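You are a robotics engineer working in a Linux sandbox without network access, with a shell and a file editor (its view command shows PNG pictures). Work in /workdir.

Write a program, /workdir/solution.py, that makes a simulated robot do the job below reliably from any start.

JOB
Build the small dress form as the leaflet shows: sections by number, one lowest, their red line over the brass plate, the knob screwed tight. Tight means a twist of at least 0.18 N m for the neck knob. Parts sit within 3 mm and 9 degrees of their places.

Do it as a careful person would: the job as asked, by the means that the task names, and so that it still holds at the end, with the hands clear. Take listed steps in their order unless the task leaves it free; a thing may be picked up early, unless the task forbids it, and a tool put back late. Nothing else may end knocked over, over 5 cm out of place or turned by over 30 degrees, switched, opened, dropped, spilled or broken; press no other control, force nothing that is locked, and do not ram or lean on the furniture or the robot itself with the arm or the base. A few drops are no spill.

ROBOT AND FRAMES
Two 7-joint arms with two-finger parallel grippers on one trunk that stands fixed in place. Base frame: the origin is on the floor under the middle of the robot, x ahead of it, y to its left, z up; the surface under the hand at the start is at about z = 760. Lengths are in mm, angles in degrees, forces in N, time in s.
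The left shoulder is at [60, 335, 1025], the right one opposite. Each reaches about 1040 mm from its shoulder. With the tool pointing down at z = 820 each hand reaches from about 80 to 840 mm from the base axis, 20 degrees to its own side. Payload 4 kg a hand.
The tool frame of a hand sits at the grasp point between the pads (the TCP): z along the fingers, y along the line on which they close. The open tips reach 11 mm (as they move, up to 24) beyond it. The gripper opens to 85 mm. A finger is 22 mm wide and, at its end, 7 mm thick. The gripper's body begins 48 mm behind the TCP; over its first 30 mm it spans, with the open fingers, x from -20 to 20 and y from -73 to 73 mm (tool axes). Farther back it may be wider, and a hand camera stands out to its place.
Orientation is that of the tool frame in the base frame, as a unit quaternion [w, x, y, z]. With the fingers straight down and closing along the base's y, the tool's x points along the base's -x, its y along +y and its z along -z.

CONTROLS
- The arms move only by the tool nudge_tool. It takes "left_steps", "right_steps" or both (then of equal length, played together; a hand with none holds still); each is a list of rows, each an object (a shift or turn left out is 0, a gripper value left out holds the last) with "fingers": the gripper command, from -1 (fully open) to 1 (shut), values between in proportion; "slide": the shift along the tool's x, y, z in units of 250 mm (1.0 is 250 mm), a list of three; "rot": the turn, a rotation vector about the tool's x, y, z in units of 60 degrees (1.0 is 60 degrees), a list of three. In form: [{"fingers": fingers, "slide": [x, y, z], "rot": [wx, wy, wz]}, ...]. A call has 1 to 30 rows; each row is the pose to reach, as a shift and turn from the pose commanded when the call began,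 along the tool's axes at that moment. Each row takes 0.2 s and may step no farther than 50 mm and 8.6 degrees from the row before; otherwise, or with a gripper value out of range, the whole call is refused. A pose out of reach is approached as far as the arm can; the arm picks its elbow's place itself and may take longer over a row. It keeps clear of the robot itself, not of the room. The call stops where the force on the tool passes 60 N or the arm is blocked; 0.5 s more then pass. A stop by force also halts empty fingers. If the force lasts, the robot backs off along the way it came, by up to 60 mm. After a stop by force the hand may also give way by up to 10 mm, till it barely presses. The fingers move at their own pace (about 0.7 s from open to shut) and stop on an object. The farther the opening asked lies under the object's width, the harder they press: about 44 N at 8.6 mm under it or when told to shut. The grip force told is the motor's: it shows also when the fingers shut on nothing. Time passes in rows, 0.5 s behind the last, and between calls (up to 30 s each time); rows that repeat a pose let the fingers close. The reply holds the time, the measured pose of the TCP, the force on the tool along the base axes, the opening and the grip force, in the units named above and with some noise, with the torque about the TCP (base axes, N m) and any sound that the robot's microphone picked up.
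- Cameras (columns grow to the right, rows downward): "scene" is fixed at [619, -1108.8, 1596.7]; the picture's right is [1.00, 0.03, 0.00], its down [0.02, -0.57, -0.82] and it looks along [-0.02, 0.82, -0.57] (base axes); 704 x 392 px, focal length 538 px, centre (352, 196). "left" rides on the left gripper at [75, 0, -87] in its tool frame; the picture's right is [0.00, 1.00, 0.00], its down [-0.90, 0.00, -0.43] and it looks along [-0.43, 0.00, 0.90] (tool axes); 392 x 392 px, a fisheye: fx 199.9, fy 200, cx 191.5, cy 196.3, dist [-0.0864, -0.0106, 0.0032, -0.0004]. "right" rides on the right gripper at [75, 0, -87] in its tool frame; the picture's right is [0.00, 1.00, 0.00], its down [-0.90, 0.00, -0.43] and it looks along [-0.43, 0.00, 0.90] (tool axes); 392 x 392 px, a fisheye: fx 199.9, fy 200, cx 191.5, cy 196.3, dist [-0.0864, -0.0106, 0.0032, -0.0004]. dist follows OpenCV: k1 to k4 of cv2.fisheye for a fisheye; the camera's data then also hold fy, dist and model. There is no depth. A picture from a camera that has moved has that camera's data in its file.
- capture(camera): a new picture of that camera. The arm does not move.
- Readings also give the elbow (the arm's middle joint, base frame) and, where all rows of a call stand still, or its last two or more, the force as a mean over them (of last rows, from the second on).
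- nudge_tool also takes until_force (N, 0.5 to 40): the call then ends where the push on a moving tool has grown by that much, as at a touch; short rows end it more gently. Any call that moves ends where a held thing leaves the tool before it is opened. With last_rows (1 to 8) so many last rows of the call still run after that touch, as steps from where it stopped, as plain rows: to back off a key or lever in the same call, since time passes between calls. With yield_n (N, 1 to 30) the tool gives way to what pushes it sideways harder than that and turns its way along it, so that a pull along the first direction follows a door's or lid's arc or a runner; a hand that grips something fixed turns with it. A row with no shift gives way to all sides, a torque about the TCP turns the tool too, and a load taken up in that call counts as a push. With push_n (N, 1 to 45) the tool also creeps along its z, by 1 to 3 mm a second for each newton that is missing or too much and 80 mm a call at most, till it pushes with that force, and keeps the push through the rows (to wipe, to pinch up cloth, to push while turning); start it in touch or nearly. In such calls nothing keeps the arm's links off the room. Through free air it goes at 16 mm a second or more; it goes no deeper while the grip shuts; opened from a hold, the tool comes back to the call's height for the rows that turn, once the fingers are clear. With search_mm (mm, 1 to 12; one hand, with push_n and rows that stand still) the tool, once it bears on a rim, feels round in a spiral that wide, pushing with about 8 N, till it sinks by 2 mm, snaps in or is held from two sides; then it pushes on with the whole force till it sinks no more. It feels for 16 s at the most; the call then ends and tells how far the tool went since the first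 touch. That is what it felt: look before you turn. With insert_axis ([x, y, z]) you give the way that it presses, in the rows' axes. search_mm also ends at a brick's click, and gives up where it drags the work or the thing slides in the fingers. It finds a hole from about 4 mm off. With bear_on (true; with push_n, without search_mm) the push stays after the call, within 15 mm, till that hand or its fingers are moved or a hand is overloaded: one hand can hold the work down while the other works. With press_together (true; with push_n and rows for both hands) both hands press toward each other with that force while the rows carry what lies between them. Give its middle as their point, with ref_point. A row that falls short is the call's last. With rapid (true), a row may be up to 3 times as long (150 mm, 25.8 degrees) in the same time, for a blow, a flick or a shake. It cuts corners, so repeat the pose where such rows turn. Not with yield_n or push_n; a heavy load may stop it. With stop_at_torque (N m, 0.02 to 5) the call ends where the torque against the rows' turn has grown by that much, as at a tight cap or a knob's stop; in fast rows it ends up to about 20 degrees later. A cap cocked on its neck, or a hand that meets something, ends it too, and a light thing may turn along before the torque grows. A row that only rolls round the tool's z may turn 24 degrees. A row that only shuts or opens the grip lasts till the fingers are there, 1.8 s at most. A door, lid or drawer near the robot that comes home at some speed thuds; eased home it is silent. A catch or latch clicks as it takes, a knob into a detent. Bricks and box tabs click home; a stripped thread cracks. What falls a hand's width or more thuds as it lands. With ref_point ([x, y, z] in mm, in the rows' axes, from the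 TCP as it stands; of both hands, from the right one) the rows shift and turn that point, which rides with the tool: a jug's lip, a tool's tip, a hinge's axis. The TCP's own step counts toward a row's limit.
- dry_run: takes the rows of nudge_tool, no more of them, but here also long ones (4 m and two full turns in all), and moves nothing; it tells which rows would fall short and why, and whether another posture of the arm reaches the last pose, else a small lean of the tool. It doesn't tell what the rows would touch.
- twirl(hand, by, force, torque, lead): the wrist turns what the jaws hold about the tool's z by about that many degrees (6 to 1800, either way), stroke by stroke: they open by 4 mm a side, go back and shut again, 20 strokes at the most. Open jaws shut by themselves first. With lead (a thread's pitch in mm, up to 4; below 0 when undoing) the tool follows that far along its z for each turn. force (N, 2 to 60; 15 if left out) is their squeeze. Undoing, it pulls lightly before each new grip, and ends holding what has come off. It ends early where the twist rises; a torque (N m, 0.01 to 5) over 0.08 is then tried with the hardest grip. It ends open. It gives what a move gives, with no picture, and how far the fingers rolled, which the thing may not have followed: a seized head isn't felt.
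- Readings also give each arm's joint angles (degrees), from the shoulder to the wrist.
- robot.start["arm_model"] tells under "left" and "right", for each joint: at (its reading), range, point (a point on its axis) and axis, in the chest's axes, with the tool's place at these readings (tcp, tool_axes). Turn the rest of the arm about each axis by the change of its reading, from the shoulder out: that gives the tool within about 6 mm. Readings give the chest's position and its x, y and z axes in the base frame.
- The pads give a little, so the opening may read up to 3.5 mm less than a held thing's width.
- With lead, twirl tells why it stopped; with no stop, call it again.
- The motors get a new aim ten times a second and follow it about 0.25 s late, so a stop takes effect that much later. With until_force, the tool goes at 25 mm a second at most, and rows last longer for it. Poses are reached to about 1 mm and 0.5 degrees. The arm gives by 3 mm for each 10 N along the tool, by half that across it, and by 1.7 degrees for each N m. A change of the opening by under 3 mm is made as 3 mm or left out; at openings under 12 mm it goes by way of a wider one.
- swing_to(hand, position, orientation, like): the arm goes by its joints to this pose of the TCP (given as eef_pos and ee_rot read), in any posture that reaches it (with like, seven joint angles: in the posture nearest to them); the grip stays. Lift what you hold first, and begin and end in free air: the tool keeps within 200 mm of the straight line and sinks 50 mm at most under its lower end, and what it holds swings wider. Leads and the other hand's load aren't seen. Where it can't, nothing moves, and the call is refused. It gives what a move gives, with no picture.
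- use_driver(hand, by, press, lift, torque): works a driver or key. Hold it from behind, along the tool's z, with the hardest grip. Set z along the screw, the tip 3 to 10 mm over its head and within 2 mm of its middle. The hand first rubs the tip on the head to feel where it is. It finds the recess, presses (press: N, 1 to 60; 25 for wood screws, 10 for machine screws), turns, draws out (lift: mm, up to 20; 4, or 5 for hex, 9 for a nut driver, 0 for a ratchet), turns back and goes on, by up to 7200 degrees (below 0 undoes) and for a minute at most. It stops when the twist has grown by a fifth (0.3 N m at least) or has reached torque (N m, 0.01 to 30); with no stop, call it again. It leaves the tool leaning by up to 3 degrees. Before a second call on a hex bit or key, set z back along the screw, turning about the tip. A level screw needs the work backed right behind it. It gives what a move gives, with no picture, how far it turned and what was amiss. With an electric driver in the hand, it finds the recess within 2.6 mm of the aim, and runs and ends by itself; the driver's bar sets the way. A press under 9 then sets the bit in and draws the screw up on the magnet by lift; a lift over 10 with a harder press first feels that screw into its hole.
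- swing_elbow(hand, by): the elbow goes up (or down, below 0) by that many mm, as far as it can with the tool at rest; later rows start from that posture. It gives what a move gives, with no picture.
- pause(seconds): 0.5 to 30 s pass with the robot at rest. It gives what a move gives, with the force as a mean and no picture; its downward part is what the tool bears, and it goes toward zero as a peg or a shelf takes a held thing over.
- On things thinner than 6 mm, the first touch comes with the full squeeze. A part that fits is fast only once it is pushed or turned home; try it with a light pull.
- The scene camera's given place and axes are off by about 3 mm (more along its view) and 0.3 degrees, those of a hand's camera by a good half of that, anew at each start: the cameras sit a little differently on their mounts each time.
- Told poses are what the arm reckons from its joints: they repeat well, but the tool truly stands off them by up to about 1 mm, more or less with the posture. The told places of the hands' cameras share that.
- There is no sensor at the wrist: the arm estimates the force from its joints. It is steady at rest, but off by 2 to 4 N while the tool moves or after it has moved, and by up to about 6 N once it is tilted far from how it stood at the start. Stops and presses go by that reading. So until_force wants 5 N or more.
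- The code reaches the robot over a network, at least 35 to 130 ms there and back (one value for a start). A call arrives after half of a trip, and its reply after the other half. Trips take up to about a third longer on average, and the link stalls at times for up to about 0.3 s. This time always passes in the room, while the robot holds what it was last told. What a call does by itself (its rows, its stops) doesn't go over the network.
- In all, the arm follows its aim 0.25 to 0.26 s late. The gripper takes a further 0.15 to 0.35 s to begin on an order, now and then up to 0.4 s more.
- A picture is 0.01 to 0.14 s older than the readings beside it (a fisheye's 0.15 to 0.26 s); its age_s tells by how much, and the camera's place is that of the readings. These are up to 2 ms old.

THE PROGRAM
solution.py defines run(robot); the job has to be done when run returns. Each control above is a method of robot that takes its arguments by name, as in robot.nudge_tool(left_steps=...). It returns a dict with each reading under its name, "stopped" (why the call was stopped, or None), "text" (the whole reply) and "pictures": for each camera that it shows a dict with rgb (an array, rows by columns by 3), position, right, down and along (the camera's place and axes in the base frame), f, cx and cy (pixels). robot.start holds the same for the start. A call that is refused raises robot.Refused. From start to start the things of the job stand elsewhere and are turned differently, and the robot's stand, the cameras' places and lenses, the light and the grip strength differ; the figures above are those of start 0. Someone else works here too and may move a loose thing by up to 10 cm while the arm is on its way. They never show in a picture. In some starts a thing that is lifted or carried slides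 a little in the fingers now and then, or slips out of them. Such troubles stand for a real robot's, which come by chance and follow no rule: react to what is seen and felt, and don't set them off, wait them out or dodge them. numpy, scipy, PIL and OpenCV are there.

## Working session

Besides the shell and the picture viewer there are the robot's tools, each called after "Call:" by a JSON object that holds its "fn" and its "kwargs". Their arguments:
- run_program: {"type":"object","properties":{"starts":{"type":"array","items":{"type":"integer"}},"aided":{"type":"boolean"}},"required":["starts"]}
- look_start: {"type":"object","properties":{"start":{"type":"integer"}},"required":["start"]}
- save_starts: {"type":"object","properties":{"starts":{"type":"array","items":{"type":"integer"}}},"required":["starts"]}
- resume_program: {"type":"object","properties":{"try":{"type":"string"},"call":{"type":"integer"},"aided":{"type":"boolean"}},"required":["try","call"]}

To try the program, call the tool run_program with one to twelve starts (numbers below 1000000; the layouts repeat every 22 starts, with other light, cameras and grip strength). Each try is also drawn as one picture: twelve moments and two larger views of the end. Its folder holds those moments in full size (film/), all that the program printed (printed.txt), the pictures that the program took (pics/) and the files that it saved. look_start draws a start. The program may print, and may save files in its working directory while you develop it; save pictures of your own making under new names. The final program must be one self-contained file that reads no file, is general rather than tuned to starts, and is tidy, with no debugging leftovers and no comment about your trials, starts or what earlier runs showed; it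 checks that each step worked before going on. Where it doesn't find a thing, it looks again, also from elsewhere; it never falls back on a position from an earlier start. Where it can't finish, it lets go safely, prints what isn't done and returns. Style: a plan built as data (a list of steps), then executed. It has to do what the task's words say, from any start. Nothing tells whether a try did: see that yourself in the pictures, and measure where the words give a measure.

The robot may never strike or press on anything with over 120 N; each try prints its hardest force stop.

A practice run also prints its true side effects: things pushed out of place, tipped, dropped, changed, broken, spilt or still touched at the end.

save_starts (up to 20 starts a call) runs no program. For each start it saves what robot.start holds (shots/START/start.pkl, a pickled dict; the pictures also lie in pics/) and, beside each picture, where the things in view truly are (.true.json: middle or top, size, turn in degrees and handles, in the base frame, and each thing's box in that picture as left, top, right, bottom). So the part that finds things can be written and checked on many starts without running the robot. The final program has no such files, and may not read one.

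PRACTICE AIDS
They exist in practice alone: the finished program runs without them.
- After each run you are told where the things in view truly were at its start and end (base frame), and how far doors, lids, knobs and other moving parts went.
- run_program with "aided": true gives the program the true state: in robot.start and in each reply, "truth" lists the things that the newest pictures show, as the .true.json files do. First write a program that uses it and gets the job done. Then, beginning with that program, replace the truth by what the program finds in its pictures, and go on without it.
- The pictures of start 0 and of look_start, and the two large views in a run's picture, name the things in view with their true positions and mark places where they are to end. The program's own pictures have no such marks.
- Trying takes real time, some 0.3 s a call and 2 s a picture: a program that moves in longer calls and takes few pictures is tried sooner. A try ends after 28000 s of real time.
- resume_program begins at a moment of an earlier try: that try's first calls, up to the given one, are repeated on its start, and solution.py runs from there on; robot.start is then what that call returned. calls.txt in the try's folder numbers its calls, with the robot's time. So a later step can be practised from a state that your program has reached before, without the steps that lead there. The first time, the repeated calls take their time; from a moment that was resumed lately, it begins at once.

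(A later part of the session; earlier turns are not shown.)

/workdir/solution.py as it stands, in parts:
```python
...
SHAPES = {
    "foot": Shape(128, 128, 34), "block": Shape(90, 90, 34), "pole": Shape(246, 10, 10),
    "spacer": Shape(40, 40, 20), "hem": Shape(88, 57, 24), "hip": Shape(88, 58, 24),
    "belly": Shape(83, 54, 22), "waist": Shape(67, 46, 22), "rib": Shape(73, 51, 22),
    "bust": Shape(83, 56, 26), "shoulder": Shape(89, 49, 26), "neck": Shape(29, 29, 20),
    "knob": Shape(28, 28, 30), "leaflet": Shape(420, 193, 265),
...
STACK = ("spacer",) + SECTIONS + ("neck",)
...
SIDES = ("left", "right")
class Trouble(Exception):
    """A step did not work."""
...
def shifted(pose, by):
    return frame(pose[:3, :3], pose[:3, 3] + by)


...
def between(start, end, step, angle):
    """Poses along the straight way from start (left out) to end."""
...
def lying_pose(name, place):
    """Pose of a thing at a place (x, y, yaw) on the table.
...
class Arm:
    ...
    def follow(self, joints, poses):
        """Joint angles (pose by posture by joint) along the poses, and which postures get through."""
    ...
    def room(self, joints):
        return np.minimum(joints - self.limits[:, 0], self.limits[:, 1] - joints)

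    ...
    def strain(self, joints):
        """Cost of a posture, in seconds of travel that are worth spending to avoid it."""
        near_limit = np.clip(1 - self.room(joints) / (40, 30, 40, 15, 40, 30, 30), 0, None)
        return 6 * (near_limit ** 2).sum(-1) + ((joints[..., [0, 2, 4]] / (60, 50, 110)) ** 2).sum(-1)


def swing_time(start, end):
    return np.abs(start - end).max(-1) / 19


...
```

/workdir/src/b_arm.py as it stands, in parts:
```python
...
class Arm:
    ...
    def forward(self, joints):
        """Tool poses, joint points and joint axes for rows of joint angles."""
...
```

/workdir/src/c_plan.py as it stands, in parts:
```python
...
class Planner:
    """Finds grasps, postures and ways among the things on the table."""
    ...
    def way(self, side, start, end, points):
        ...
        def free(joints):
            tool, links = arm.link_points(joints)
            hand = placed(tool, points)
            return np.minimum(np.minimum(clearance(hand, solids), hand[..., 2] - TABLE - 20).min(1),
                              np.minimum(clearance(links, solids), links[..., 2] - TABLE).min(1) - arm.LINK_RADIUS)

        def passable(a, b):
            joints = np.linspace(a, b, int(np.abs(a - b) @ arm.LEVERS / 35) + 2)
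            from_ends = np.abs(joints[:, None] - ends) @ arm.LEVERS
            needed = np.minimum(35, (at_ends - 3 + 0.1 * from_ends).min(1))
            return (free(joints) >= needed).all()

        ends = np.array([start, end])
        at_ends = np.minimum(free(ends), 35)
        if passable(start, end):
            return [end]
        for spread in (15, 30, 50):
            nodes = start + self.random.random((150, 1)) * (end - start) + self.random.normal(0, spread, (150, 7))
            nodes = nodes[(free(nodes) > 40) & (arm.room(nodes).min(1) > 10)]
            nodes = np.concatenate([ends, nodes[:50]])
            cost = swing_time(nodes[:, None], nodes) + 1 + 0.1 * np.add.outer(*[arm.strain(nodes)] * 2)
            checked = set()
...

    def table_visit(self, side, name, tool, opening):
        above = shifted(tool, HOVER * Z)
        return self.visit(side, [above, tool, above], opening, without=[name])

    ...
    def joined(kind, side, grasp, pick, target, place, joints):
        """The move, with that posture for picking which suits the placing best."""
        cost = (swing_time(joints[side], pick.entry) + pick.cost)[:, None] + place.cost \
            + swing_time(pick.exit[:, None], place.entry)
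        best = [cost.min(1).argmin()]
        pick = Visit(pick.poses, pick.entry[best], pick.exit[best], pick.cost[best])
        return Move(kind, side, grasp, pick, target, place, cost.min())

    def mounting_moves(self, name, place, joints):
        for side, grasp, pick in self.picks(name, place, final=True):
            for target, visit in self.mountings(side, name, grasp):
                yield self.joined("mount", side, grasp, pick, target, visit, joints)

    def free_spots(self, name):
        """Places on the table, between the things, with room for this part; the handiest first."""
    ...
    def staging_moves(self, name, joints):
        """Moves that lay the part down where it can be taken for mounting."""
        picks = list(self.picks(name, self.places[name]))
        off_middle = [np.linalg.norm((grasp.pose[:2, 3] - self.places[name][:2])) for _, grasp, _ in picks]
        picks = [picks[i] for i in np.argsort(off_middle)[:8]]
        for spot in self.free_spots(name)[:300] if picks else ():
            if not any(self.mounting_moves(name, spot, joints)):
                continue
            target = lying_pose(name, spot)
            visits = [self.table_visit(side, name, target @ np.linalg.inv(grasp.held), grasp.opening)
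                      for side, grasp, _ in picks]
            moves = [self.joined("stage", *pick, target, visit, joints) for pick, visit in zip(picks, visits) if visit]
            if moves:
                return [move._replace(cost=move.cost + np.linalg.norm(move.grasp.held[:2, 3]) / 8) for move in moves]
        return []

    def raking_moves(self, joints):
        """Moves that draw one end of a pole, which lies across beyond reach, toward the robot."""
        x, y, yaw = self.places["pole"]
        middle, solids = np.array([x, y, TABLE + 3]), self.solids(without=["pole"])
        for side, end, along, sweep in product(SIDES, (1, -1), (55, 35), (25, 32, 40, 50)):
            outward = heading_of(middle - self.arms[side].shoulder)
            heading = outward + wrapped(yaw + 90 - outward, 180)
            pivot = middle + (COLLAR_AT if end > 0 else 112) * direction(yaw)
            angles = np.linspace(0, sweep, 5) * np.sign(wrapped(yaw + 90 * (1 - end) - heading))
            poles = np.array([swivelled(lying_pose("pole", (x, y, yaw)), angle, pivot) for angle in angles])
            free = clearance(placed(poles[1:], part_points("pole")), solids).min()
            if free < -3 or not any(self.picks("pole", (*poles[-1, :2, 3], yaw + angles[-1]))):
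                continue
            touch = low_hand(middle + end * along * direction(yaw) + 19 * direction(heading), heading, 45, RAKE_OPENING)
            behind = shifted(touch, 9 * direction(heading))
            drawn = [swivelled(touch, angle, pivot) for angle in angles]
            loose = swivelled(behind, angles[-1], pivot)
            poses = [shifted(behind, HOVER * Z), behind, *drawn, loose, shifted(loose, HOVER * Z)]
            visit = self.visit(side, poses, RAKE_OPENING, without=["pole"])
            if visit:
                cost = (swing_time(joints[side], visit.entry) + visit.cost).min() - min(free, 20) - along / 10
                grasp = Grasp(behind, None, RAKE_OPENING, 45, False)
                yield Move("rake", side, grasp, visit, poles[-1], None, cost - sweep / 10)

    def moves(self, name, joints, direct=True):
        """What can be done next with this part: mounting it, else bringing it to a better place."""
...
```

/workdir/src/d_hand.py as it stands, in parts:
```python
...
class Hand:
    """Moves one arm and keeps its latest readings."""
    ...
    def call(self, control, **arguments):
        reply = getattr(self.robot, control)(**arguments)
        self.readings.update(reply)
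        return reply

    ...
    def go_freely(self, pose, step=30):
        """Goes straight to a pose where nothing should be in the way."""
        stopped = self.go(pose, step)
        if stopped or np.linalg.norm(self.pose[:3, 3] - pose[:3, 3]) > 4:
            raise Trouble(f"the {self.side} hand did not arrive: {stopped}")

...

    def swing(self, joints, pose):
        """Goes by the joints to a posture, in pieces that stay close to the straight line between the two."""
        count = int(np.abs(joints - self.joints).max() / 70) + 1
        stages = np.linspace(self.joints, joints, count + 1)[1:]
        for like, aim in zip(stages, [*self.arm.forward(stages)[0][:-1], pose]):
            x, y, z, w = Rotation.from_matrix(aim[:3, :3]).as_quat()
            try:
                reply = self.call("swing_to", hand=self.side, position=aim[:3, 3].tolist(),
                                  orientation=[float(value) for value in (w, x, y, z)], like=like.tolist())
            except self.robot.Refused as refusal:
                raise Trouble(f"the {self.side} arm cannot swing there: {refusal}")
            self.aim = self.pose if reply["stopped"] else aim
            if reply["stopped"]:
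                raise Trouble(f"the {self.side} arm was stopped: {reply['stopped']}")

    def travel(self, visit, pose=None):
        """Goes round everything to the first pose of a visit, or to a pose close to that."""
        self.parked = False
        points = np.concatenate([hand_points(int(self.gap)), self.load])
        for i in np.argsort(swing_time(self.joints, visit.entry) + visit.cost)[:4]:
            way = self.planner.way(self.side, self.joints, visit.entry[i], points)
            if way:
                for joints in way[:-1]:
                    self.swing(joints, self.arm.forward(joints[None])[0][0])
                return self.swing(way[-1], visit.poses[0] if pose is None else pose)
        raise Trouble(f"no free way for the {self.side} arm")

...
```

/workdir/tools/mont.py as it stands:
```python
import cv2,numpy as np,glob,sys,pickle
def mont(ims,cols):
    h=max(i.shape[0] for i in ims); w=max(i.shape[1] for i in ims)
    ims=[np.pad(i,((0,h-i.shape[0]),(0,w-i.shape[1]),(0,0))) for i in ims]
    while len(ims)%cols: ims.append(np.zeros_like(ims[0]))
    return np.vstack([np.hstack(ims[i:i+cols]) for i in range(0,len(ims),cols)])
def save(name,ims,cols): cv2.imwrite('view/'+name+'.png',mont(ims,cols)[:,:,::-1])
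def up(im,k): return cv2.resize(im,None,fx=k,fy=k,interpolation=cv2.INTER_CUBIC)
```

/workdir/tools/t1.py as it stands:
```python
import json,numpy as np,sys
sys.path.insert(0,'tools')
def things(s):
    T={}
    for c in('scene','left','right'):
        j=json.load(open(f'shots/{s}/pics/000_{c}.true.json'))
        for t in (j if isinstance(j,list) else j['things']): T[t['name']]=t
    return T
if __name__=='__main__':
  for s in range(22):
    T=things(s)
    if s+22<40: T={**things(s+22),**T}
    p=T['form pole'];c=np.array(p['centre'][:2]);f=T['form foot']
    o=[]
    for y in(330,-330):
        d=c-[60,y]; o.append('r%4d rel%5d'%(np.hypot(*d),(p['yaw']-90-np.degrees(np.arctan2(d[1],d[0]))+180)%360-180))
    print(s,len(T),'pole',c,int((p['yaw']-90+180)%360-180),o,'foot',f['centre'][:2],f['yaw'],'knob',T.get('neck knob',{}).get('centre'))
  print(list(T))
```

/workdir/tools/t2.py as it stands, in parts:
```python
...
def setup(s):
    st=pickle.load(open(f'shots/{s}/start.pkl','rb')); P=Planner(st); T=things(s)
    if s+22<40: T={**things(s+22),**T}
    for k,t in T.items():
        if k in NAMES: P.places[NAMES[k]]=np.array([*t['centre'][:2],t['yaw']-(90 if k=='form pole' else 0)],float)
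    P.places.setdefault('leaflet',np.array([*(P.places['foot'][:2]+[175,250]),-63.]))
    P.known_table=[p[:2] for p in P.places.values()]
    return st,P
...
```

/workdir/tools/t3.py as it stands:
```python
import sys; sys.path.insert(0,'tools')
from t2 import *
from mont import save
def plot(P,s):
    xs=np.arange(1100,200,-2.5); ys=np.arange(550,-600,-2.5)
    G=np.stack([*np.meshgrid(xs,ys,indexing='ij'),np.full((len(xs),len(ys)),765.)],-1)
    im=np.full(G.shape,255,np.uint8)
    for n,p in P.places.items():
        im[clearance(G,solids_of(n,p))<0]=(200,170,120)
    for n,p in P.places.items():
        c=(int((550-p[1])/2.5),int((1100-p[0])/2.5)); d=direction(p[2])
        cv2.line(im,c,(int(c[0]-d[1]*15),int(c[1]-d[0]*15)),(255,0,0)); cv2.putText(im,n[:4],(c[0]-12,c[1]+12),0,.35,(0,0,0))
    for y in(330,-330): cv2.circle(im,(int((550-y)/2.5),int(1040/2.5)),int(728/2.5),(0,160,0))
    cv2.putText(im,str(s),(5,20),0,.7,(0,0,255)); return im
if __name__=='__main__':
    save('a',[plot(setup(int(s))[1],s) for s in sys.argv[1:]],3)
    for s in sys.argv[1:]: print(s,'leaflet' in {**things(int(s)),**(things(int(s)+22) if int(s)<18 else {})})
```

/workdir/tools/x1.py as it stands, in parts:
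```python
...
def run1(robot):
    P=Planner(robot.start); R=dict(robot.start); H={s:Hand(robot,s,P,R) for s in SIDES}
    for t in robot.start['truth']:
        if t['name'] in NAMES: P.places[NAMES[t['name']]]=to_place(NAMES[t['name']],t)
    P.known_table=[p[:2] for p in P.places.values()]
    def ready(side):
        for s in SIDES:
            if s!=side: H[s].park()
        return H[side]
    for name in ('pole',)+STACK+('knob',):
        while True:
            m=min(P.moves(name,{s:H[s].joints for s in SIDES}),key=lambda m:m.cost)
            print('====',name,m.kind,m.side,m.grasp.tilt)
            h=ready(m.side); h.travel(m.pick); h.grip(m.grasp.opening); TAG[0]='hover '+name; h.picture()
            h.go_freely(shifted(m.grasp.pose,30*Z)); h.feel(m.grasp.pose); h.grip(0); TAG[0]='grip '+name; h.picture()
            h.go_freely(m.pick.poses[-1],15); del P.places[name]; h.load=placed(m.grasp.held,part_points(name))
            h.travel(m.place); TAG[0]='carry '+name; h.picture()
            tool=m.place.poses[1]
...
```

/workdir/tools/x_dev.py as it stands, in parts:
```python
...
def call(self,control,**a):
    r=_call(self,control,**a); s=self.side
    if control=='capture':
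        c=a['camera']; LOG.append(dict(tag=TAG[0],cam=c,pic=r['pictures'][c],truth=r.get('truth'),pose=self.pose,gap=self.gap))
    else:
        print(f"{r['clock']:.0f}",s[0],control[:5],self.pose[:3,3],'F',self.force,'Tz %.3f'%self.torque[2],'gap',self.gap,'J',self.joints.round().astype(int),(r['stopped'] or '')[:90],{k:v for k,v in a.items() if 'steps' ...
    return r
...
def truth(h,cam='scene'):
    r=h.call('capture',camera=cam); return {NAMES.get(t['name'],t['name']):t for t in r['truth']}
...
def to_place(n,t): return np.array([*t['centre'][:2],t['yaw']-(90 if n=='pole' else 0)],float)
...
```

```bash
cd /workdir; grep -n -E "OFFSET|SEAT|POLE|TRUTH|====|err" runs/014_start12/printed.txt | cut -c1-200; echo; head -n 36 runs/014_start12/printed.txt | cut -c1-170
```

```text
1:==== pole mount right 20
14:POLE left -1.0542366120328097
17:   TRUTH [('pole', [709.0, -31.0, 892.0], 42.0, 0), ('pole', [709.0, -31.0, 892.0], 42.0, 0), ('foot', [709.0, -31.0, 777.0], -48.0, 0)]
18:==== spacer mount right 55
30:   err [-0.4  0.1 -0.5]
32:OFFSET spacer (0, 0) sank 25.8
35:   err [ 0.5 -0.2  0.4]
37:OFFSET spacer (2, 0) sank 26.3
40:   err [-0.2 -0.1  0.1]
42:OFFSET spacer (3.5, 0) sank 26.3
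45:   err [-0.5  0.1 -0.3]
47:OFFSET spacer (0, -3.5) sank 26.0
52:SEAT left spacer -0.15878466144226877
55:   TRUTH [('spacer', [709.0, -31.0, 808.0], -48.0, 0), ('pole', [709.0, -31.0, 892.0], 42.0, 0), ('foot', [709.0, -31.0, 777.0], -48.0, 0)]
56:==== hem stage right 0
70:   TRUTH [('hem', [405.0, 181.0, 772.0], 60.0, 0)]
72:==== hem mount right 55
84:   err [-0.1 -0.4 -0.2]
86:OFFSET hem (0, 0) sank 26.3
89:   err [-0.  -0.2  0.4]
91:OFFSET hem (1.5, 0) sank 25.9
94:   err [-0.3 -0.2 -0.5]
96:OFFSET hem (3, 0) sank 25.9
99:   err [-0.3 -0.3 -0.2]
101:OFFSET hem (4.5, 0) sank 0.3
104:   err [0.2 0.1 0. ]
106:OFFSET hem (-1.5, 0) sank 26.6
109:   err [0.1 0.5 0.1]
111:OFFSET hem (-3, 0) sank 1.0
114:   err [-0.2  0.4  0.6]
116:OFFSET hem (-4.5, 0) sank 0.5
119:   err [ 0.4 -0.2  0.1]
121:OFFSET hem (0, 1.5) sank 25.9
124:   err [-0.1 -0.3 -0.5]
126:OFFSET hem (0, 3) sank 26.4
129:   err [-0.  -0.7  0.7]
131:OFFSET hem (0, -1.5) sank 0.6
134:   err [-0.6  0.7  1. ]
136:OFFSET hem (0, -3) sank 26.1
139:   err [0.  1.  0.6]
141:OFFSET hem (0, -4.5) sank 0.9
144:   err [-0.5 -0.7  0.5]
146:OFFSET hem (2, 2) sank 26.2
149:   err [-0.1 -0.   0. ]
151:OFFSET hem (0, 0, 5) sank 24.9
154:   err [-1.1 -1.2 -0.5]
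156:OFFSET hem (0, 0, -8) sank 17.9
159:   err [ 0.7 -0.4 -0.1]
161:OFFSET hem (0, 0, 12) sank 16.9
166:SEAT left hem -0.5992368389332796
169:   TRUTH [('hem', [709.0, -30.0, 830.0], -48.0, 0), ('pole', [709.0, -31.0, 892.0], 42.0, 0), ('foot', [709.0, -31.0, 777.0], -48.0, 0)]
170:==== hip mount right 55

==== pole mount right 20
4 l swing [ 427.5  364.2 1091.1] F [ 0.1 -0.7 -0.2] Tz -0.080 gap 85.2 J [-18  10 -19  88   6  85  79]  {}
8 l swing [ 319.9  520.5 1120. ] F [0.8 0.1 0.5] Tz -0.180 gap 85.2 J [-34   1   3  92   0  87  16]  {}
11 r swing [ 646.  -151.7  858.3] F [-0.5 -1.4  1. ] Tz -0.030 gap 85.2 J [  6  64 -13  39  -4  91 131]  {}
13 r nudge [ 646.  -151.8  858.7] F [-0.4 -1.4  0.9] Tz -0.020 gap 28.4 J [  6  64 -13  39  -4  91 131]  {}
14 r nudge [ 646.5 -151.4  818.6] F [-0.2 -1.5  1.2] Tz -0.110 gap 28.4 J [  6  66 -13  42  -3  86 132]  {}
16 r nudge [ 645.9 -151.7  788.2] F [ 0.1 -1.5  1.4] Tz 0.120 gap 28.4 J [  6  68 -13  43  -3  83 133]  {'until_force': 7}
17 r nudge [ 646.  -151.7  788.4] F [ 0.2 -1.5  1.5] Tz 0.120 gap 10.0 J [  6  68 -13  43  -3  83 133]  {}
19 r nudge [ 646.3 -151.7  859.2] F [ 1.3 -1.4 -1.6] Tz -0.170 gap 10.0 J [  6  64 -14  39  -3  91 131]  {}
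23 r swing [ 720.8  -66.3 1070.9] F [ 2.3 -1.8 -3.8] Tz 0.060 gap 10.0 J [41 57  8 26 37 92 87]  {}
25 r swing [696.6 -17.6 955. ] F [ 2.4 -2.4 -3.2] Tz 0.430 gap 10.0 J [58 72 25 41 49 83 72]  {}
26 r nudge [697.2 -17.4 917. ] F [ 2.8 -0.6 -3.5] Tz 0.160 gap 10.0 J [58 75 25 41 49 82 69]  {}
28 r nudge [697.4 -18.2 884.2] F [ 2.4 -2.1 -0.7] Tz 0.250 gap 10.0 J [58 78 24 41 48 81 67] stopped in row 8 (right hand): the force on the tool changed by as much as wa
POLE left -1.0542366120328097
30 r nudge [697.4 -18.2 884.2] F [ 2.6 -1.7 -0.6] Tz 0.240 gap 27.5 J [58 78 24 41 48 81 67]  {}
31 r nudge [651.6  32.6 905.7] F [ 3.2 -1.6 -1.1] Tz -0.010 gap 27.5 J [62 78 24 35 47 89 69]  {}
   TRUTH [('pole', [709.0, -31.0, 892.0], 42.0, 0), ('pole', [709.0, -31.0, 892.0], 42.0, 0), ('foot', [709.0, -31.0, 777.0], -48.0, 0)]
==== spacer mount right 55
35 r swing [718.7 114.5 927.8] F [ 1.8 -0.6 -1. ] Tz 0.020 gap 27.5 J [44 59 14 38  6 60 85]  {}
38 r swing [ 806.4  118.6 1292.1] F [ 3.3 -3.3 -1.5] Tz 0.870 gap 27.5 J [ 27  40   3  42 -34  31 100]  {}
40 r swing [ 783.  -125.6  854.3] F [ 2.7 -2.8  1.5] Tz 0.570 gap 27.5 J [-19  70 -40  60 -24  44  94]  {}
42 r nudge [ 783.  -125.5  854.3] F [ 2.8 -2.9  1.6] Tz 0.580 gap 58.5 J [-18  70 -40  60 -24  44  94]  {}
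43 r nudge [ 783.  -124.7  814.7] F [ 2.9 -2.4  1. ] Tz 0.610 gap 58.5 J [-19  74 -40  59 -24  41  97]  {}
45 r nudge [ 782.3 -125.6  784.2] F [ 3.3 -3.6  0.9] Tz 0.760 gap 58.5 J [-19  77 -40  59 -23  40  99]  {'until_force': 7}
47 r nudge [ 782.3 -125.5  784.1] F [ 3.4 -3.4  1.2] Tz 0.720 gap 39.6 J [-19  77 -40  59 -23  40  99]  {}
49 r nudge [ 782.2 -125.1  853.8] F [ 3.7 -3.  -0.1] Tz 0.550 gap 39.6 J [-19  70 -40  60 -23  43  94]  {}
51 r swing [ 936.8 -289.  1176. ] F [ 4.5 -2.8 -1.7] Tz 1.040 gap 39.6 J [-21  51 -34  50 -35  25  72]  {}
53 r swing [ 701.6  -37.4 1074.9] F [ 3.3 -3.1  0.2] Tz 0.570 gap 39.6 J [  0  29 -23  90 -43  16  64]  {}
54 r nudge [ 701.3  -37.5 1042.9] F [ 2.5 -3.2  0.2] Tz 0.780 gap 39.6 J [ -4  33 -29  93 -45  10  69]  {}
   err [-0.4  0.1 -0.5]
56 r nudge [ 701.9  -38.  1013.6] F [ 2.2 -2.3 -0.3] Tz 0.550 gap 39.6 J [ -8  37 -36  95 -45   4  72]  {'until_force': 7}
OFFSET spacer (0, 0) sank 25.8
57 r nudge [ 701.6  -37.7 1043.5] F [ 4.1 -3.3 -1.3] Tz 0.960 gap 39.6 J [ -4  33 -29  93 -44  10  68]  {}
58 r nudge [ 703.5  -39.3 1043.8] F [ 2.9 -2.9 -0.3] Tz 0.770 gap 39.6 J [ -4  33 -29  93 -44  10  68]  {}
   err [ 0.5 -0.2  0.4]
60 r nudge [ 702.7  -39.3 1013.1] F [ 2.1 -2.7  0.5] Tz 0.680 gap 39.6 J [ -8  37 -36  95 -44   4  72]  {'until_force': 7}
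```

```bash
cd /workdir; sed -n '56,83p;162,176p' runs/014_start12/printed.txt | cut -c1-150; cat > /tmp/r.py <<'EOF'
import sys; sys.path.insert(0,'tools')
from t2 import *
np.set_printoptions(precision=0,suppress=True,linewidth=200)
st,P=setup(12)
for n in ('pole','spacer','hem'): del P.places[n]; P.built.append(n)
J={'left':np.array([-34,1,3,92,0,87,16.]),'right':np.array([0,29,-23,90,-43,16,64.])}
m=min(P.moves('hip',J),key=lambda m:m.cost); print(m.kind,m.pick.entry,m.place.entry,m.place.cost)
q0=np.array([5,40,-7,48,-42,33,143.]); a=P.arms['right']
for q in m.place.entry:
    T=a.forward(np.linspace(q0,q,9))[0][:,:3,3]; print(q,np.linalg.norm(T-np.linspace(T[0],T[-1],9),axis=1).max().round(),(T[:,2].min()-min(T[0,2],T[-1,2])).round())
EOF
python3 /tmp/r.py
```

```text
==== hem stage right 0
86 r swing [ 742.3 -103.6 1236.8] F [ 3.7 -3.2 -1.6] Tz 1.040 gap 58.5 J [  3  19 -15  84 -30  12  78]  {}
89 r swing [337.3 109.9 851.6] F [-0.3 -0.9  0.2] Tz 0.140 gap 58.5 J [ 46  41 -19  87  15  55 110]  {}
90 r nudge [337.4 109.9 851.7] F [-0.3 -0.9  0.2] Tz 0.140 gap 75.7 J [ 46  41 -19  87  15  55 110]  {}
91 r nudge [336.9 110.4 811.9] F [0.5 0.2 0.2] Tz -0.070 gap 75.7 J [ 47  45 -18  88  17  50 109]  {}
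93 r nudge [337.2 109.8 781.7] F [-0.1 -0.9  0.1] Tz 0.200 gap 75.1 J [ 47  48 -18  90  18  46 108]  {'until_force': 7}
95 r nudge [337.2 109.8 782.1] F [ 0.  -0.8  0.1] Tz 0.190 gap 56.4 J [ 47  48 -18  90  18  46 108]  {}
97 r nudge [336.9 109.9 851.9] F [ 0.  -0.7 -0.2] Tz -0.160 gap 56.4 J [ 46  42 -20  86  16  55 110]  {}
100 r swing [ 604.1 -216.5  879.5] F [-0.1 -0.3 -0.2] Tz 0.120 gap 56.4 J [23 45  5 73 14 67 66]  {}
103 r swing [405.2 179.7 852. ] F [ 1.  -0.9 -1.2] Tz -0.030 gap 56.4 J [ 63  52  16  63 -14  67  13]  {}
104 r nudge [405.2 179.6 794.6] F [ 0.1 -0.3  1.2] Tz -0.020 gap 56.4 J [ 62  55  15  66 -14  60  13]  {}
105 r nudge [405.4 180.1 782. ] F [ 1.1 -1.   2.1] Tz -0.080 gap 56.4 J [ 62  56  14  66 -14  59  13]  {'until_force': 7}
107 r nudge [405.3 180.1 782. ] F [ 0.  -0.6 -0.3] Tz -0.100 gap 75.1 J [ 62  56  14  66 -14  59  13]  {}
108 r nudge [405.1 179.4 851.5] F [-0.3  0.4 -0.1] Tz 0.050 gap 75.1 J [ 62  51  15  63 -12  67  12]  {}
   TRUTH [('hem', [405.0, 181.0, 772.0], 60.0, 0)]
[405. 180. 760.]
==== hem mount right 55
111 r swing [ 753.7   86.9 1100.4] F [ 3.  -2.1 -2. ] Tz 0.550 gap 75.1 J [30 40 -3 58  6 35 16]  {}
114 r swing [594.5 197.2 927.1] F [ 3.4 -2.5  0.3] Tz 0.580 gap 75.1 J [ 30  44 -17  91   2  -4  19]  {}
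116 r swing [399.7 173.  852.9] F [ 3.  -2.4 -0.4] Tz 0.510 gap 75.1 J [ 30  48 -32 124 -12 -43  32]  {}
117 r nudge [400.3 172.1 852.8] F [ 2.9 -2.5 -0.8] Tz 0.560 gap 75.1 J [ 30  48 -32 124 -11 -43  31]  {}
118 r nudge [399.6 172.7 812.9] F [ 3.1 -3.2 -0.7] Tz 0.650 gap 75.1 J [ 31  54 -31 124  -8 -49  31]  {}
120 r nudge [400.7 172.6 782.5] F [ 3.2 -2.4  1.1] Tz 0.710 gap 75.1 J [ 32  59 -29 123  -6 -52  31]  {'until_force': 7}
122 r nudge [400.5 172.5 782.5] F [ 3.  -2.5  1.1] Tz 0.680 gap 56.8 J [ 32  59 -29 123  -6 -52  31]  {}
124 r nudge [399.8 172.4 852.2] F [ 2.1 -3.2 -0.7] Tz 0.550 gap 56.8 J [ 31  48 -31 124 -11 -43  30]  {}
128 r swing [ 781.2 -164.1 1260.2] F [ 5.5 -2.2 -2.1] Tz 0.220 gap 56.8 J [ 29  45 -12  70 -64 -83  85]  {}
131 r swing [ 702.4  -23.3 1072.6] F [ 2.6 -1.3 -2.5] Tz 0.160 gap 56.8 J [  44   62  -16   23 -111  -99   90]  {}
132 r nudge [ 702.3  -24.1 1041.5] F [ 2.6 -0.8 -1.2] Tz 0.030 gap 56.8 J [  43   62  -16   30 -111  -96   84]  {}
188 r nudge [ 700.5  -24.6 1041.2] F [ 2.7 -0.8 -3.3] Tz 0.090 gap 56.8 J [  39   52  -19   54 -109  -82   79]  {}
189 r nudge [ 701.6  -23.  1042.3] F [ 2.  -0.6 -2. ] Tz 0.140 gap 56.8 J [  43   62  -16   30 -111  -96   84]  {}
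196 r nudge [702.4 -23.7 892.3] F [ 2.  -1.7  0. ] Tz 0.010 gap 56.8 J [  41   69  -17   43 -110  -87   67]  {'until_force': 7}
198 r nudge [702.5 -23.6 840.1] F [ 0.3 -1.2  2.4] Tz 0.230 gap 56.8 J [  41   73  -16   44 -109  -84   63]  {'until_force': 7}
SEAT left hem -0.5992368389332796
200 r nudge [702.5 -23.6 840.1] F [ 1.5 -0.3 -1.4] Tz 0.250 gap 75.1 J [  41   73  -17   44 -109  -84   64]  {}
202 r nudge [ 701.1  -22.8 1072.4] F [ 2.5 -1.5 -1.6] Tz 0.050 gap 75.1 J [  43   62  -19   24 -108  -99   90]  {}
   TRUTH [('hem', [709.0, -30.0, 830.0], -48.0, 0), ('pole', [709.0, -31.0, 892.0], 42.0, 0), ('foot', [709.0, -31.0, 777.0], -48.0, 0)]
==== hip mount right 55
207 r swing [ 930.3 -187.2 1386.4] F [ 5.3 -2.7 -2.6] Tz 0.590 gap 75.1 J [ 14  43 -13  44 -74 -32 102]  {}
211 r swing [ 802.9 -333.9 1282.3] F [ 3.7 -2.6 -1.3] Tz 0.800 gap 75.7 J [-16  24  -9  66 -37  35 114]  {}
214 r swing [ 464.6 -232.   852.8] F [ 1.3 -2.   2.3] Tz -0.320 gap 75.1 J [-26  60 -28  80 -16  82 136]  {}
215 r nudge [ 465.1 -232.   852.8] F [ 1.3 -1.9  2.2] Tz -0.310 gap 75.1 J [-26  60 -28  80 -16  82 136]  {}
216 r nudge [ 465.  -232.   812.4] F [ 0.2 -2.6  2.5] Tz -0.080 gap 75.1 J [-26  64 -28  80 -15  79 138]  {}
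218 r nudge [ 464.9 -232.2  782.3] F [ 2.1 -1.6  2.1] Tz 0.100 gap 75.1 J [-25  68 -27  79 -14  77 139]  {'until_force': 7}
mount [[-32.  64. -41.  80.  -7.  80. 128.]] [[  53.   63.   39.   24.   21.   91.  -82.]
 [  51.   62.   26.   24.   32.   92.  -84.]
 [  49.   62.   13.   24.   44.   94.  -87.]
 [  46.   62.    0.   23.   55.   96.  -88.]
 [  44.   62.  -13.   23.   67.   99.  -90.]
 [  42.   63.  -26.   23.   78.  101.  -91.]
 [  40.   65.  -38.   22.   90.  104.  -91.]
 [  39.   66.  -51.   22.  102.  106.  -91.]
 [  38.   68.  -63.   22.  114.  109.  -90.]
 [  53.   63.   39.   24. -159.  -91.   98.]
 [  51.   62.   26.   24. -148.  -92.   96.]
 [  49.   62.   13.   24. -136.  -94.   93.]
 [  46.   62.   -0.   23. -125.  -96.   92.]
 [  44.   62.  -13.   23. -113.  -99.   90.]
 [  42.   63.  -26.   23. -102. -101.   89.]
 [  40.   65.  -38.   23.  -90. -104.   89.]
 [  39.   66.  -51.   22.  -78. -107.   89.]
 [  38.   68.  -63.   22.  -66. -109.   90.]] [2. 1. 1. 1. 2. 3. 4. 5. 6. 6. 4. 3. 2. 3. 3. 4. 4. 6.]
[ 53.  63.  39.  24.  21.  91. -82.] 131.0 -54.0
[ 51.  62.  26.  24.  32.  92. -84.] 132.0 -53.0
[ 49.  62.  13.  24.  44.  94. -87.] 135.0 -53.0
[ 46.  62.   0.  23.  55.  96. -88.] 140.0 -53.0
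[ 44.  62. -13.  23.  67.  99. -90.] 146.0 -54.0
[ 42.  63. -26.  23.  78. 101. -91.] 153.0 -54.0
[ 40.  65. -38.  22.  90. 104. -91.] 161.0 -55.0
[ 39.  66. -51.  22. 102. 106. -91.] 170.0 -54.0
[ 38.  68. -63.  22. 114. 109. -90.] 181.0 -53.0
[  53.   63.   39.   24. -159.  -91.   98.] 234.0 0.0
[  51.   62.   26.   24. -148.  -92.   96.] 231.0 0.0
[  49.   62.   13.   24. -136.  -94.   93.] 230.0 0.0
[  46.   62.   -0.   23. -125.  -96.   92.] 230.0 0.0
[  44.   62.  -13.   23. -113.  -99.   90.] 230.0 0.0
[  42.   63.  -26.   23. -102. -101.   89.] 231.0 0.0
[  40.   65.  -38.   23.  -90. -104.   89.] 233.0 0.0
[  39.   66.  -51.   22.  -78. -107.   89.] 237.0 0.0
[  38.   68.  -63.   22.  -66. -109.   90.] 242.0 0.0
```

```bash
cd /workdir; python3 - <<'EOF'
p='src/c_plan.py'; s=open(p).read()
a=s.index('        ends = np.array([start, end])\n'); b=s.index('    def table_visit')
s=s[:a]+'''        def tightened(chain):
            for _, i in product(range(3), range(1, len(chain) - 1)):
                for share in (0.6, 0.25):
                    node = chain[i] + share * ((chain[i - 1] + chain[i + 1]) / 2 - chain[i])
                    if passable(chain[i - 1], node) and passable(node, chain[i + 1]):
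                        chain[i] = node
                        break
            return list(chain[1:])

        ends = np.array([start, end])
        at_ends = np.minimum(free(ends), 35)
        if passable(start, end):
            return [end]
        raised = [arm.follow(joints[None], between(pose, shifted(pose, 320 * Z), 40, 10))[0][1::2, 0]
                  for joints, pose in zip(ends, arm.forward(ends)[0])]
        for spread in (12, 25, 50):
            nodes = start + self.random.random((150, 1)) * (end - start) + self.random.normal(0, spread, (150, 7))
            nodes = np.concatenate(raised + [nodes])
            nodes = nodes[(free(nodes) > 40) & (arm.room(nodes).min(1) > 10)]
            nodes = np.concatenate([ends, nodes[:55]])
            cost = swing_time(nodes[:, None], nodes) + 1 + 0.1 * np.add.outer(*[arm.strain(nodes)] * 2)
            checked = set()
            for _ in range(120):
                toward_end = dijkstra(cost, indices=1, return_predecessors=True)[1]
                if toward_end[0] < 0:
                    break
                chain = [0]
                while chain[-1] != 1:
                    chain.append(toward_end[chain[-1]])
                for a, b in zip(chain, chain[1:]):
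                    if (a, b) not in checked and not passable(nodes[a], nodes[b]):
                        cost[a, b] = cost[b, a] = 0
                        break
                    checked.add((a, b))
                else:
                    return tightened(nodes[chain])
        return None

'''+s[b:]
a=s.index('        for spot in self.free_spots(name)[:300]'); b=s.index('    def raking_moves')
s=s[:a]+'''        moves, useful = [], 0
        for spot in self.free_spots(name)[:300] if picks else ():
            target = lying_pose(name, spot)
            later = min((move.cost for move in self.mounting_moves(name, spot, joints)), default=None)
            count = len(moves)
            for side, grasp, pick in picks if later else ():
                visit = self.table_visit(side, name, target @ np.linalg.inv(grasp.held), grasp.opening)
                if visit:
                    move = self.joined("stage", side, grasp, pick, target, visit, joints)
                    moves.append(move._replace(cost=move.cost + later + np.linalg.norm(grasp.held[:2, 3]) / 8))
            useful += len(moves) > count
            if useful == 6:
                break
        return moves

'''+s[b:]
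open(p,'w').write(s)
p='src/d_hand.py'; s=open(p).read()
a=s.index('    def swing('); b=s.index('    def travel')
s=s[:a]+'''    def swing(self, joints, pose=None):
        """Goes by the joints to a posture, in pieces whose arcs the robot accepts."""
        track = np.linspace(self.joints, joints, 9)
        arc = self.arm.forward(track)[0]
        pose = arc[-1] if pose is None else pose
        bulge = np.linalg.norm(arc[:, :3, 3] - np.linspace(arc[0, :3, 3], arc[-1, :3, 3], 9), axis=1).max()
        sag = min(arc[0, 2, 3], arc[-1, 2, 3]) - arc[:, 2, 3].min()
        if bulge < 130 and sag < 30:
            x, y, z, w = Rotation.from_matrix(pose[:3, :3]).as_quat().tolist()
            try:
                stopped = self.call("swing_to", hand=self.side, position=pose[:3, 3].tolist(),
                                    orientation=[w, x, y, z], like=joints.tolist())["stopped"]
            except self.robot.Refused as refusal:
                print('REFUSED', self.joints, joints, pose[:3, 3], refusal)
                if np.abs(track[-1] - track[0]).max() < 20:
                    return self.go_freely(pose)
            else:
                self.aim = self.pose if stopped else pose
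                if stopped:
                    raise Trouble(f"the {self.side} arm was stopped: {stopped}")
                return
        self.swing(track[4])
        self.swing(joints, pose)

'''+s[b:]
s=s.replace("self.swing(joints, self.arm.forward(joints[None])[0][0])","self.swing(joints)")
open(p,'w').write(s)
s=open('tools/x1.py').read()
a=s.index("    P=Planner"); b=s.index("    def ready")
s=s[:a]+'''    st=pickle.load(open('/workdir/shots/12/start.pkl','rb')); print(list(robot.start))
    P=Planner(st); R=dict(robot.start); H={s:Hand(robot,s,P,R) for s in SIDES}; H['left'].parked=True
    T=truth(H['right'])
    for n,t in T.items():
        if n in SHAPES: P.places[n]=to_place(n,t)
    P.known_table=[p[:2] for p in P.places.values()]
    for n in ('pole','spacer','hem'): P.places.pop(n,None); P.built.append(n)
    P.places['leaflet']=np.array([773,260,-63.]); P.places['foot']=np.array([709,-31,-48.]); P.places['block']=np.array([850,-400,0.])
    for n,p in dict(hip=(459,-224,126),belly=(595,114,-79),waist=(586,-309,156),rib=(386,13,34),bust=(490,273,-53),shoulder=(462,68,-30),neck=(485,-105,17),knob=(674,-212,-29)).items(): P.places[n]=np.array(p,float)
    P.known_table=[p[:2] for p in P.places.values()]+[(337,110)]
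'''+s[b:]
s=s.replace("for name in ('pole',)+STACK+('knob',):","for name in STACK[2:]+('knob',):")
open('tools/x2.py','w').write(s)
EOF
cat src/[a-d]_*.py tools/x_dev.py tools/x2.py > solution.py; tail -n 16 runs/014_start12/calls.txt; python3 tools/t2.py 12 3; python3 tools/t3.py 12
```

```text
131 198.5 s nudge_tool
132 198.6 s capture
133 200.3 s nudge_tool
134 202.5 s nudge_tool
135 202.5 s capture
136 206.8 s swing_to
137 210.8 s swing_to
138 213.9 s swing_to
139 214.9 s nudge_tool
140 214.9 s capture
141 216.0 s nudge_tool
142 217.8 s nudge_tool
143 219.6 s nudge_tool
144 219.6 s capture
145 221.2 s nudge_tool
146 225.2 s swing_to
12 pole:Mr-20 spac:Mr55 hem:Sl0 hip:Mr55 bell:Ml55 wais:Sr0 rib:Ml55 bust:Ml55 shou:Mr55 neck:Ml55 knob:Ml25
3 pole:Sl20(8s) spac:Mr55 hem:Ml55 hip:Ml55 bell:Ml55 wais:Sr0 rib:Mr55 bust:Sl0 shou:Ml55 neck:Mr55 knob:Mr15
12 True
```

View /workdir/runs/014_start12/film.png

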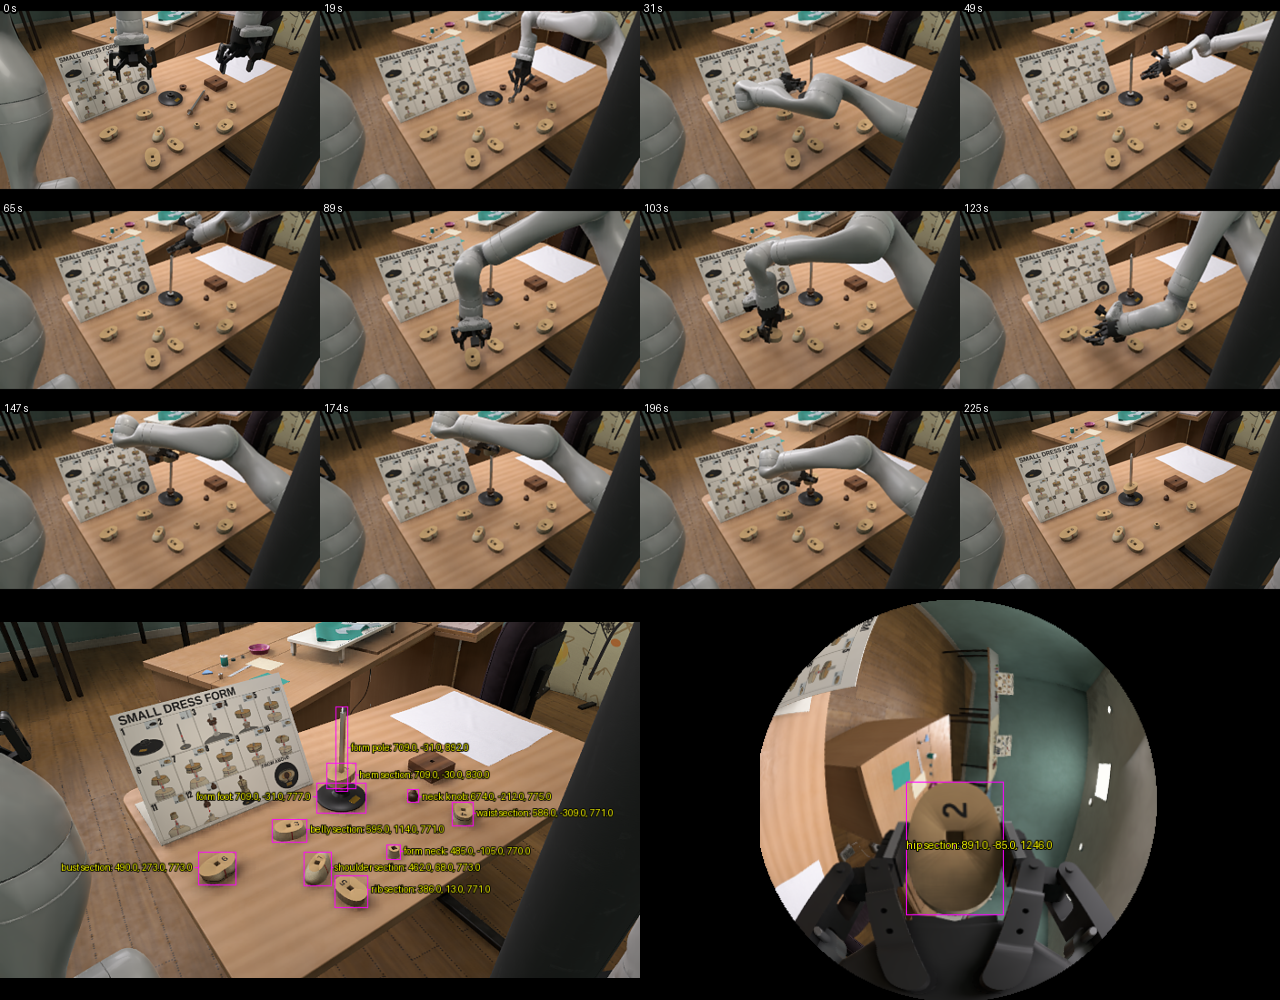

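```bash
cd /workdir; python3 - <<'EOF'
import pickle,numpy as np
p=pickle.load(open('shots/12/start.pkl','rb'))['pictures']['scene']
d=np.array(p['along'])+np.array(p['right'])*(475-p['cx'])/p['f']+np.array(p['down'])*(154-p['cy'])/p['f']
c=np.array(p['position'])+d*(794-p['position'][2])/d[2]; print(c)
s=open('tools/x2.py').read().replace('[850,-400,0.]','[%d,%d,20.]'%tuple(c[:2])); open('tools/x2.py','w').write(s)
EOF
cat src/[a-d]_*.py tools/x_dev.py tools/x2.py > solution.py
```

```text
[ 772.63174655 -307.36037058  794.        ]
```

Call:
{"fn": "resume_program", "kwargs": {"try": "014_start12", "call": 135, "aided": true}}

```text
start 12: the program crashed; ended at 339 s after 75 calls; force stops 0; side effects: none; picture: runs/015_start12/film.png
truly, at the start (base frame, mm): form foot middle [709.0, -31.0, 777.0], turned -48.0 degrees; form pole middle [651.0, -155.0, 770.0], turned 54.0 degrees; hem spacer middle [786.0, -116.0, 770.0], turned -20.0 degrees; hem section middle [337.0, 110.0, 772.0], turned 180.0 degrees; hip section middle [459.0, -224.0, 772.0], turned 126.0 degrees; belly section middle [595.0, 114.0, 771.0], turned -79.0 degrees; waist section middle [586.0, -309.0, 771.0], turned 156.0 degrees; rib section middle [386.0, 13.0, 771.0], turned 34.0 degrees; bust section middle [490.0, 273.0, 773.0], turned -53.0 degrees; shoulder section middle [462.0, 68.0, 773.0], turned -30.0 degrees; form neck middle [485.0, -105.0, 770.0], turned 17.0 degrees; neck knob middle [674.0, -212.0, 775.0], turned -29.0 degrees; leaflet middle [773.0, 260.0, 893.0], turned -63.0 degrees
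truly, at the end (base frame, mm): form foot middle [709.0, -31.0, 777.0], turned -48.0 degrees; form pole middle [709.0, -31.0, 892.0], turned 42.0 degrees; hem spacer middle [709.0, -31.0, 808.0], turned -48.0 degrees; hem section middle [709.0, -31.0, 830.0], turned -48.0 degrees; hip section middle [709.0, -31.0, 854.0], turned -48.0 degrees; waist section middle [475.0, -206.0, 771.0], turned -58.0 degrees; rib section middle [386.0, 13.0, 771.0], turned 34.0 degrees; bust section middle [490.0, 273.0, 773.0], turned -53.0 degrees; shoulder section middle [462.0, 68.0, 773.0], turned -30.0 degrees; form neck middle [485.0, -105.0, 770.0], turned 17.0 degrees; neck knob middle [674.0, -212.0, 775.0], turned -29.0 degrees; pole block middle [790.0, -303.0, 777.0], turned -63.0 degrees
4.9 -206.1  854.6] F [-0.2 -1.2 -0.2] Tz -0.030 gap 45.6 J [-10  37 -40 104  30  50  76]  {}
315 r nudge [ 475.  -205.3  795.3] F [ 0.3 -0.8  0.4] Tz -0.020 gap 45.6 J [ -6  42 -35 107  35  42  72]  {}
316 r nudge [ 475.3 -205.3  784.4] F [0.6 0.1 4.8] Tz -0.040 gap 45.6 J [ -6  44 -34 107  37  40  70]  {'until_force': 7}
318 r nudge [ 475.2 -205.4  784.4] F [ 1.1 -0.2  1. ] Tz 0.020 gap 64.4 J [ -6  44 -34 107  37  40  70]  {}
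319 r nudge [ 474.2 -205.6  854.5] F [ 0.4 -0.7  0.5] Tz -0.140 gap 64.4 J [-10  37 -40 104  31  50  75]  {}
   TRUTH [('waist', [475.0, -205.0, 771.0], -60.0, 0)]
[ 475. -205.  760.]
==== waist mount left 55
323 r swing [ 319.3 -520.5 1120.6] F [1.  0.4 0.1] Tz 0.040 gap 64.4 J [-38   1  -1  92   0  87  16]  {}
327 l swing [610.5 272.1 943.9] F [-0.1  1.8  1.9] Tz -0.220 gap 72.1 J [ -2  24  -9 103   3  28  13]  {}
331 l swing [ 469.5 -196.3  853.4] F [0.  1.3 1.2] Tz -0.330 gap 72.1 J [ 35  47 -17 112   5 -31  13]  {}
332 l nudge [ 469.7 -196.4  853.5] F [0.1 1.2 1.2] Tz -0.310 gap 63.9 J [ 35  47 -17 112   5 -31  13]  {}
333 l nudge [ 470.2 -196.3  813.5] F [-0.6  1.6  1.4] Tz -0.120 gap 63.9 J [ 36  52 -16 112   6 -36  14]  {}
335 l nudge [ 469.8 -196.7  784.3] F [-0.9  0.9  2.8] Tz -0.170 gap 63.9 J [ 36  56 -16 111   6 -39  14]  {'until_force': 7}
336 l nudge [ 469.5 -196.6  784. ] F [-0.7  0.7  2.6] Tz -0.160 gap 45.6 J [ 36  57 -16 111   6 -39  14]  {}
338 l nudge [ 470.1 -196.3  854.1] F [ 1.2  0.8 -0.3] Tz -0.550 gap 38.1 J [ 35  47 -17 112   5 -31  13]  {}
339 l swing [ 470.1 -196.2  854. ] F [ 1.1  0.8 -0.2] Tz -0.550 gap 0.3 J [ 35  47 -17 112   5 -31  13] stopped (left hand): the held thing left the tool; the commanded pose is now the measured  {}
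Traceback (most recent call last):
  File "solution.py", line 713, in run
    try: run1(robot)
         ~~~~^^^^^^^
  File "solution.py", line 737, in run1
    h.travel(m.place); TAG[0]='carry '+name; h.picture()
    ~~~~~~~~^^^^^^^^^
  File "solution.py", line 681, in travel
    self.swing(joints)
    ~~~~~~~~~~^^^^^^^^
  File "solution.py", line 668, in swing
    raise Trouble(f"the {self.side} arm was stopped: {stopped}")
<run_path>.Trouble: the left arm was stopped: stopped (left hand): the held thing left the tool; the commanded pose is now the measured one
```

```bash
cd /workdir; grep -E "REFUSED|SEAT|TRUTH|====|swing" runs/015_start12/printed.txt | cut -c1-150; python3 - <<'EOF'
import sys,pickle; sys.path.insert(0,'tools')
from mont import *
L=pickle.load(open('runs/015_start12/shots.pkl','rb'))
L=[l for l in L if l['cam']!='scene']; print([l['tag'] for l in L])
save('a',[l['pic']['rgb'] for l in L[:5]+L[-7:]],4)
EOF
```

```text
==== hip mount right 55
206 r swing [ 951.5  -83.3 1171.8] F [ 3.9 -1.9 -2.9] Tz 0.690 gap 75.1 J [ 23  59 -18  37 -83 -46 102]  {}
210 r swing [ 966.1 -102.4 1106.7] F [ 4.9 -2.8 -0.5] Tz 0.870 gap 75.1 J [  1  56 -22  50 -52   7 112]  {}
214 r swing [ 464.8 -232.6  852.8] F [ 1.6 -1.3  1.9] Tz -0.250 gap 75.1 J [-26  60 -29  80 -16  82 136]  {}
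226 r swing [ 953.6 -181.9 1105.5] F [ 3.3 -3.4 -2.9] Tz 0.750 gap 57.6 J [ -5  52 -19  54 -52  15 117]  {}
REFUSED [ -5.1  52.3 -18.6  53.8 -51.5  15.1 116.7] [ 20.6  57.   -9.3  38.6 -88.1 -40.5 104.1] [ 966.8 -142.4 1184.5] it found no way there; nothing 
228 r swing [ 998.8 -160.3 1175.2] F [ 4.3 -3.2 -2.7] Tz 0.950 gap 57.6 J [  8  55 -15  46 -69 -13 110]  {}
230 r swing [ 967.1 -142.1 1183.8] F [ 5.4 -3.4 -2.3] Tz 0.740 gap 57.6 J [ 21  57  -9  38 -88 -41 104]  {}
234 r swing [ 702.5  -23.1 1072.9] F [ 3.6 -1.2 -1.6] Tz -0.010 gap 57.6 J [  46   62   -4   24 -121  -97   91]  {}
SEAT left hip -0.05775465130000157
   TRUTH [('hip', [709.0, -31.0, 854.0], -48.0, 0), ('pole', [709.0, -31.0, 892.0], 42.0, 0), ('foot', [709.0, -31.0, 777.0], -48.0, 0)]
==== belly mount left 55
252 r swing [ 899.5 -174.9 1327.7] F [ 4.8 -2.5 -1.6] Tz 0.330 gap 76.3 J [ 25  47  -5  41 -88 -51  72]  {}
256 r swing [ 899.4 -257.2 1408.6] F [ 4.4 -2.9 -1.8] Tz 0.980 gap 76.3 J [  3  32  -7  58 -61  -7  58]  {}
261 r swing [ 319.8 -519.6 1119.3] F [ 1.1 -0.5  0.4] Tz 0.180 gap 76.3 J [-30   1   7  92   0  87  17]  {}
263 l swing [543.6 380.1 942.1] F [0.8 2.7 0.5] Tz -0.210 gap 85.2 J [-32  32 -30  88   6  61  42]  {}
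266 l swing [593.3 123.7 852.9] F [0.3 1.3 1.2] Tz -0.260 gap 85.2 J [-40  72 -65  97  11  27  78]  {}
277 l swing [ 766.2   51.5 1133.9] F [-1.1  1.9 -0.6] Tz -0.330 gap 53.2 J [-14  37 -45  85 -14   3  40]  {}
278 l swing [ 702.2  -23.9 1073. ] F [0.2 2.5 1.3] Tz -0.250 gap 53.2 J [ -4  37 -40  84  -4  15  32]  {}
SEAT left belly -0.37397344401608734
   TRUTH [('belly', [709.0, -31.0, 877.0], -48.0, 0), ('pole', [709.0, -31.0, 892.0], 42.0, 0), ('foot', [709.0, -31.0, 777.0], -48.0, 0)]
==== waist stage right 0
294 l swing [ 630.2  384.6 1108.5] F [-0.8 -0.6  0.6] Tz -0.050 gap 72.1 J [-20  17 -17  82   2  54  25]  {}
296 l swing [ 319.2  520.  1120.2] F [0.7 1.3 0.7] Tz -0.170 gap 72.1 J [-37   1   0  92   0  87  17]  {}
300 r swing [ 586.2 -309.8  854.8] F [-0.4  0.2  0.4] Tz 0.070 gap 76.3 J [ 12  40  17  86 -14  55 -15]  {}
311 r swing [ 538.  -292.4  847. ] F [-0.2 -0.7  0.4] Tz 0.130 gap 45.6 J [ 3 37 -5 94  8 51 27]  {}
314 r swing [ 474.9 -206.1  854.6] F [-0.2 -1.2 -0.2] Tz -0.030 gap 45.6 J [-10  37 -40 104  30  50  76]  {}
   TRUTH [('waist', [475.0, -205.0, 771.0], -60.0, 0)]
==== waist mount left 55
323 r swing [ 319.3 -520.5 1120.6] F [1.  0.4 0.1] Tz 0.040 gap 64.4 J [-38   1  -1  92   0  87  16]  {}
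327 l swing [610.5 272.1 943.9] F [-0.1  1.8  1.9] Tz -0.220 gap 72.1 J [ -2  24  -9 103   3  28  13]  {}
331 l swing [ 469.5 -196.3  853.4] F [0.  1.3 1.2] Tz -0.330 gap 72.1 J [ 35  47 -17 112   5 -31  13]  {}
339 l swing [ 470.1 -196.2  854. ] F [ 1.1  0.8 -0.2] Tz -0.550 gap 0.3 J [ 35  47 -17 112   5 -31  13] stopped (left hand): the held thing left the t
    self.swing(joints)
  File "solution.py", line 668, in swing
['hover hip', 'grip hip', 'carry hip', 'seat hip', 'after hip', 'hover belly', 'grip belly', 'carry belly', 'seat belly', 'after belly', 'hover waist', 'grip waist', 'carry waist', 'carry waist', 'hover waist', 'grip waist']
```

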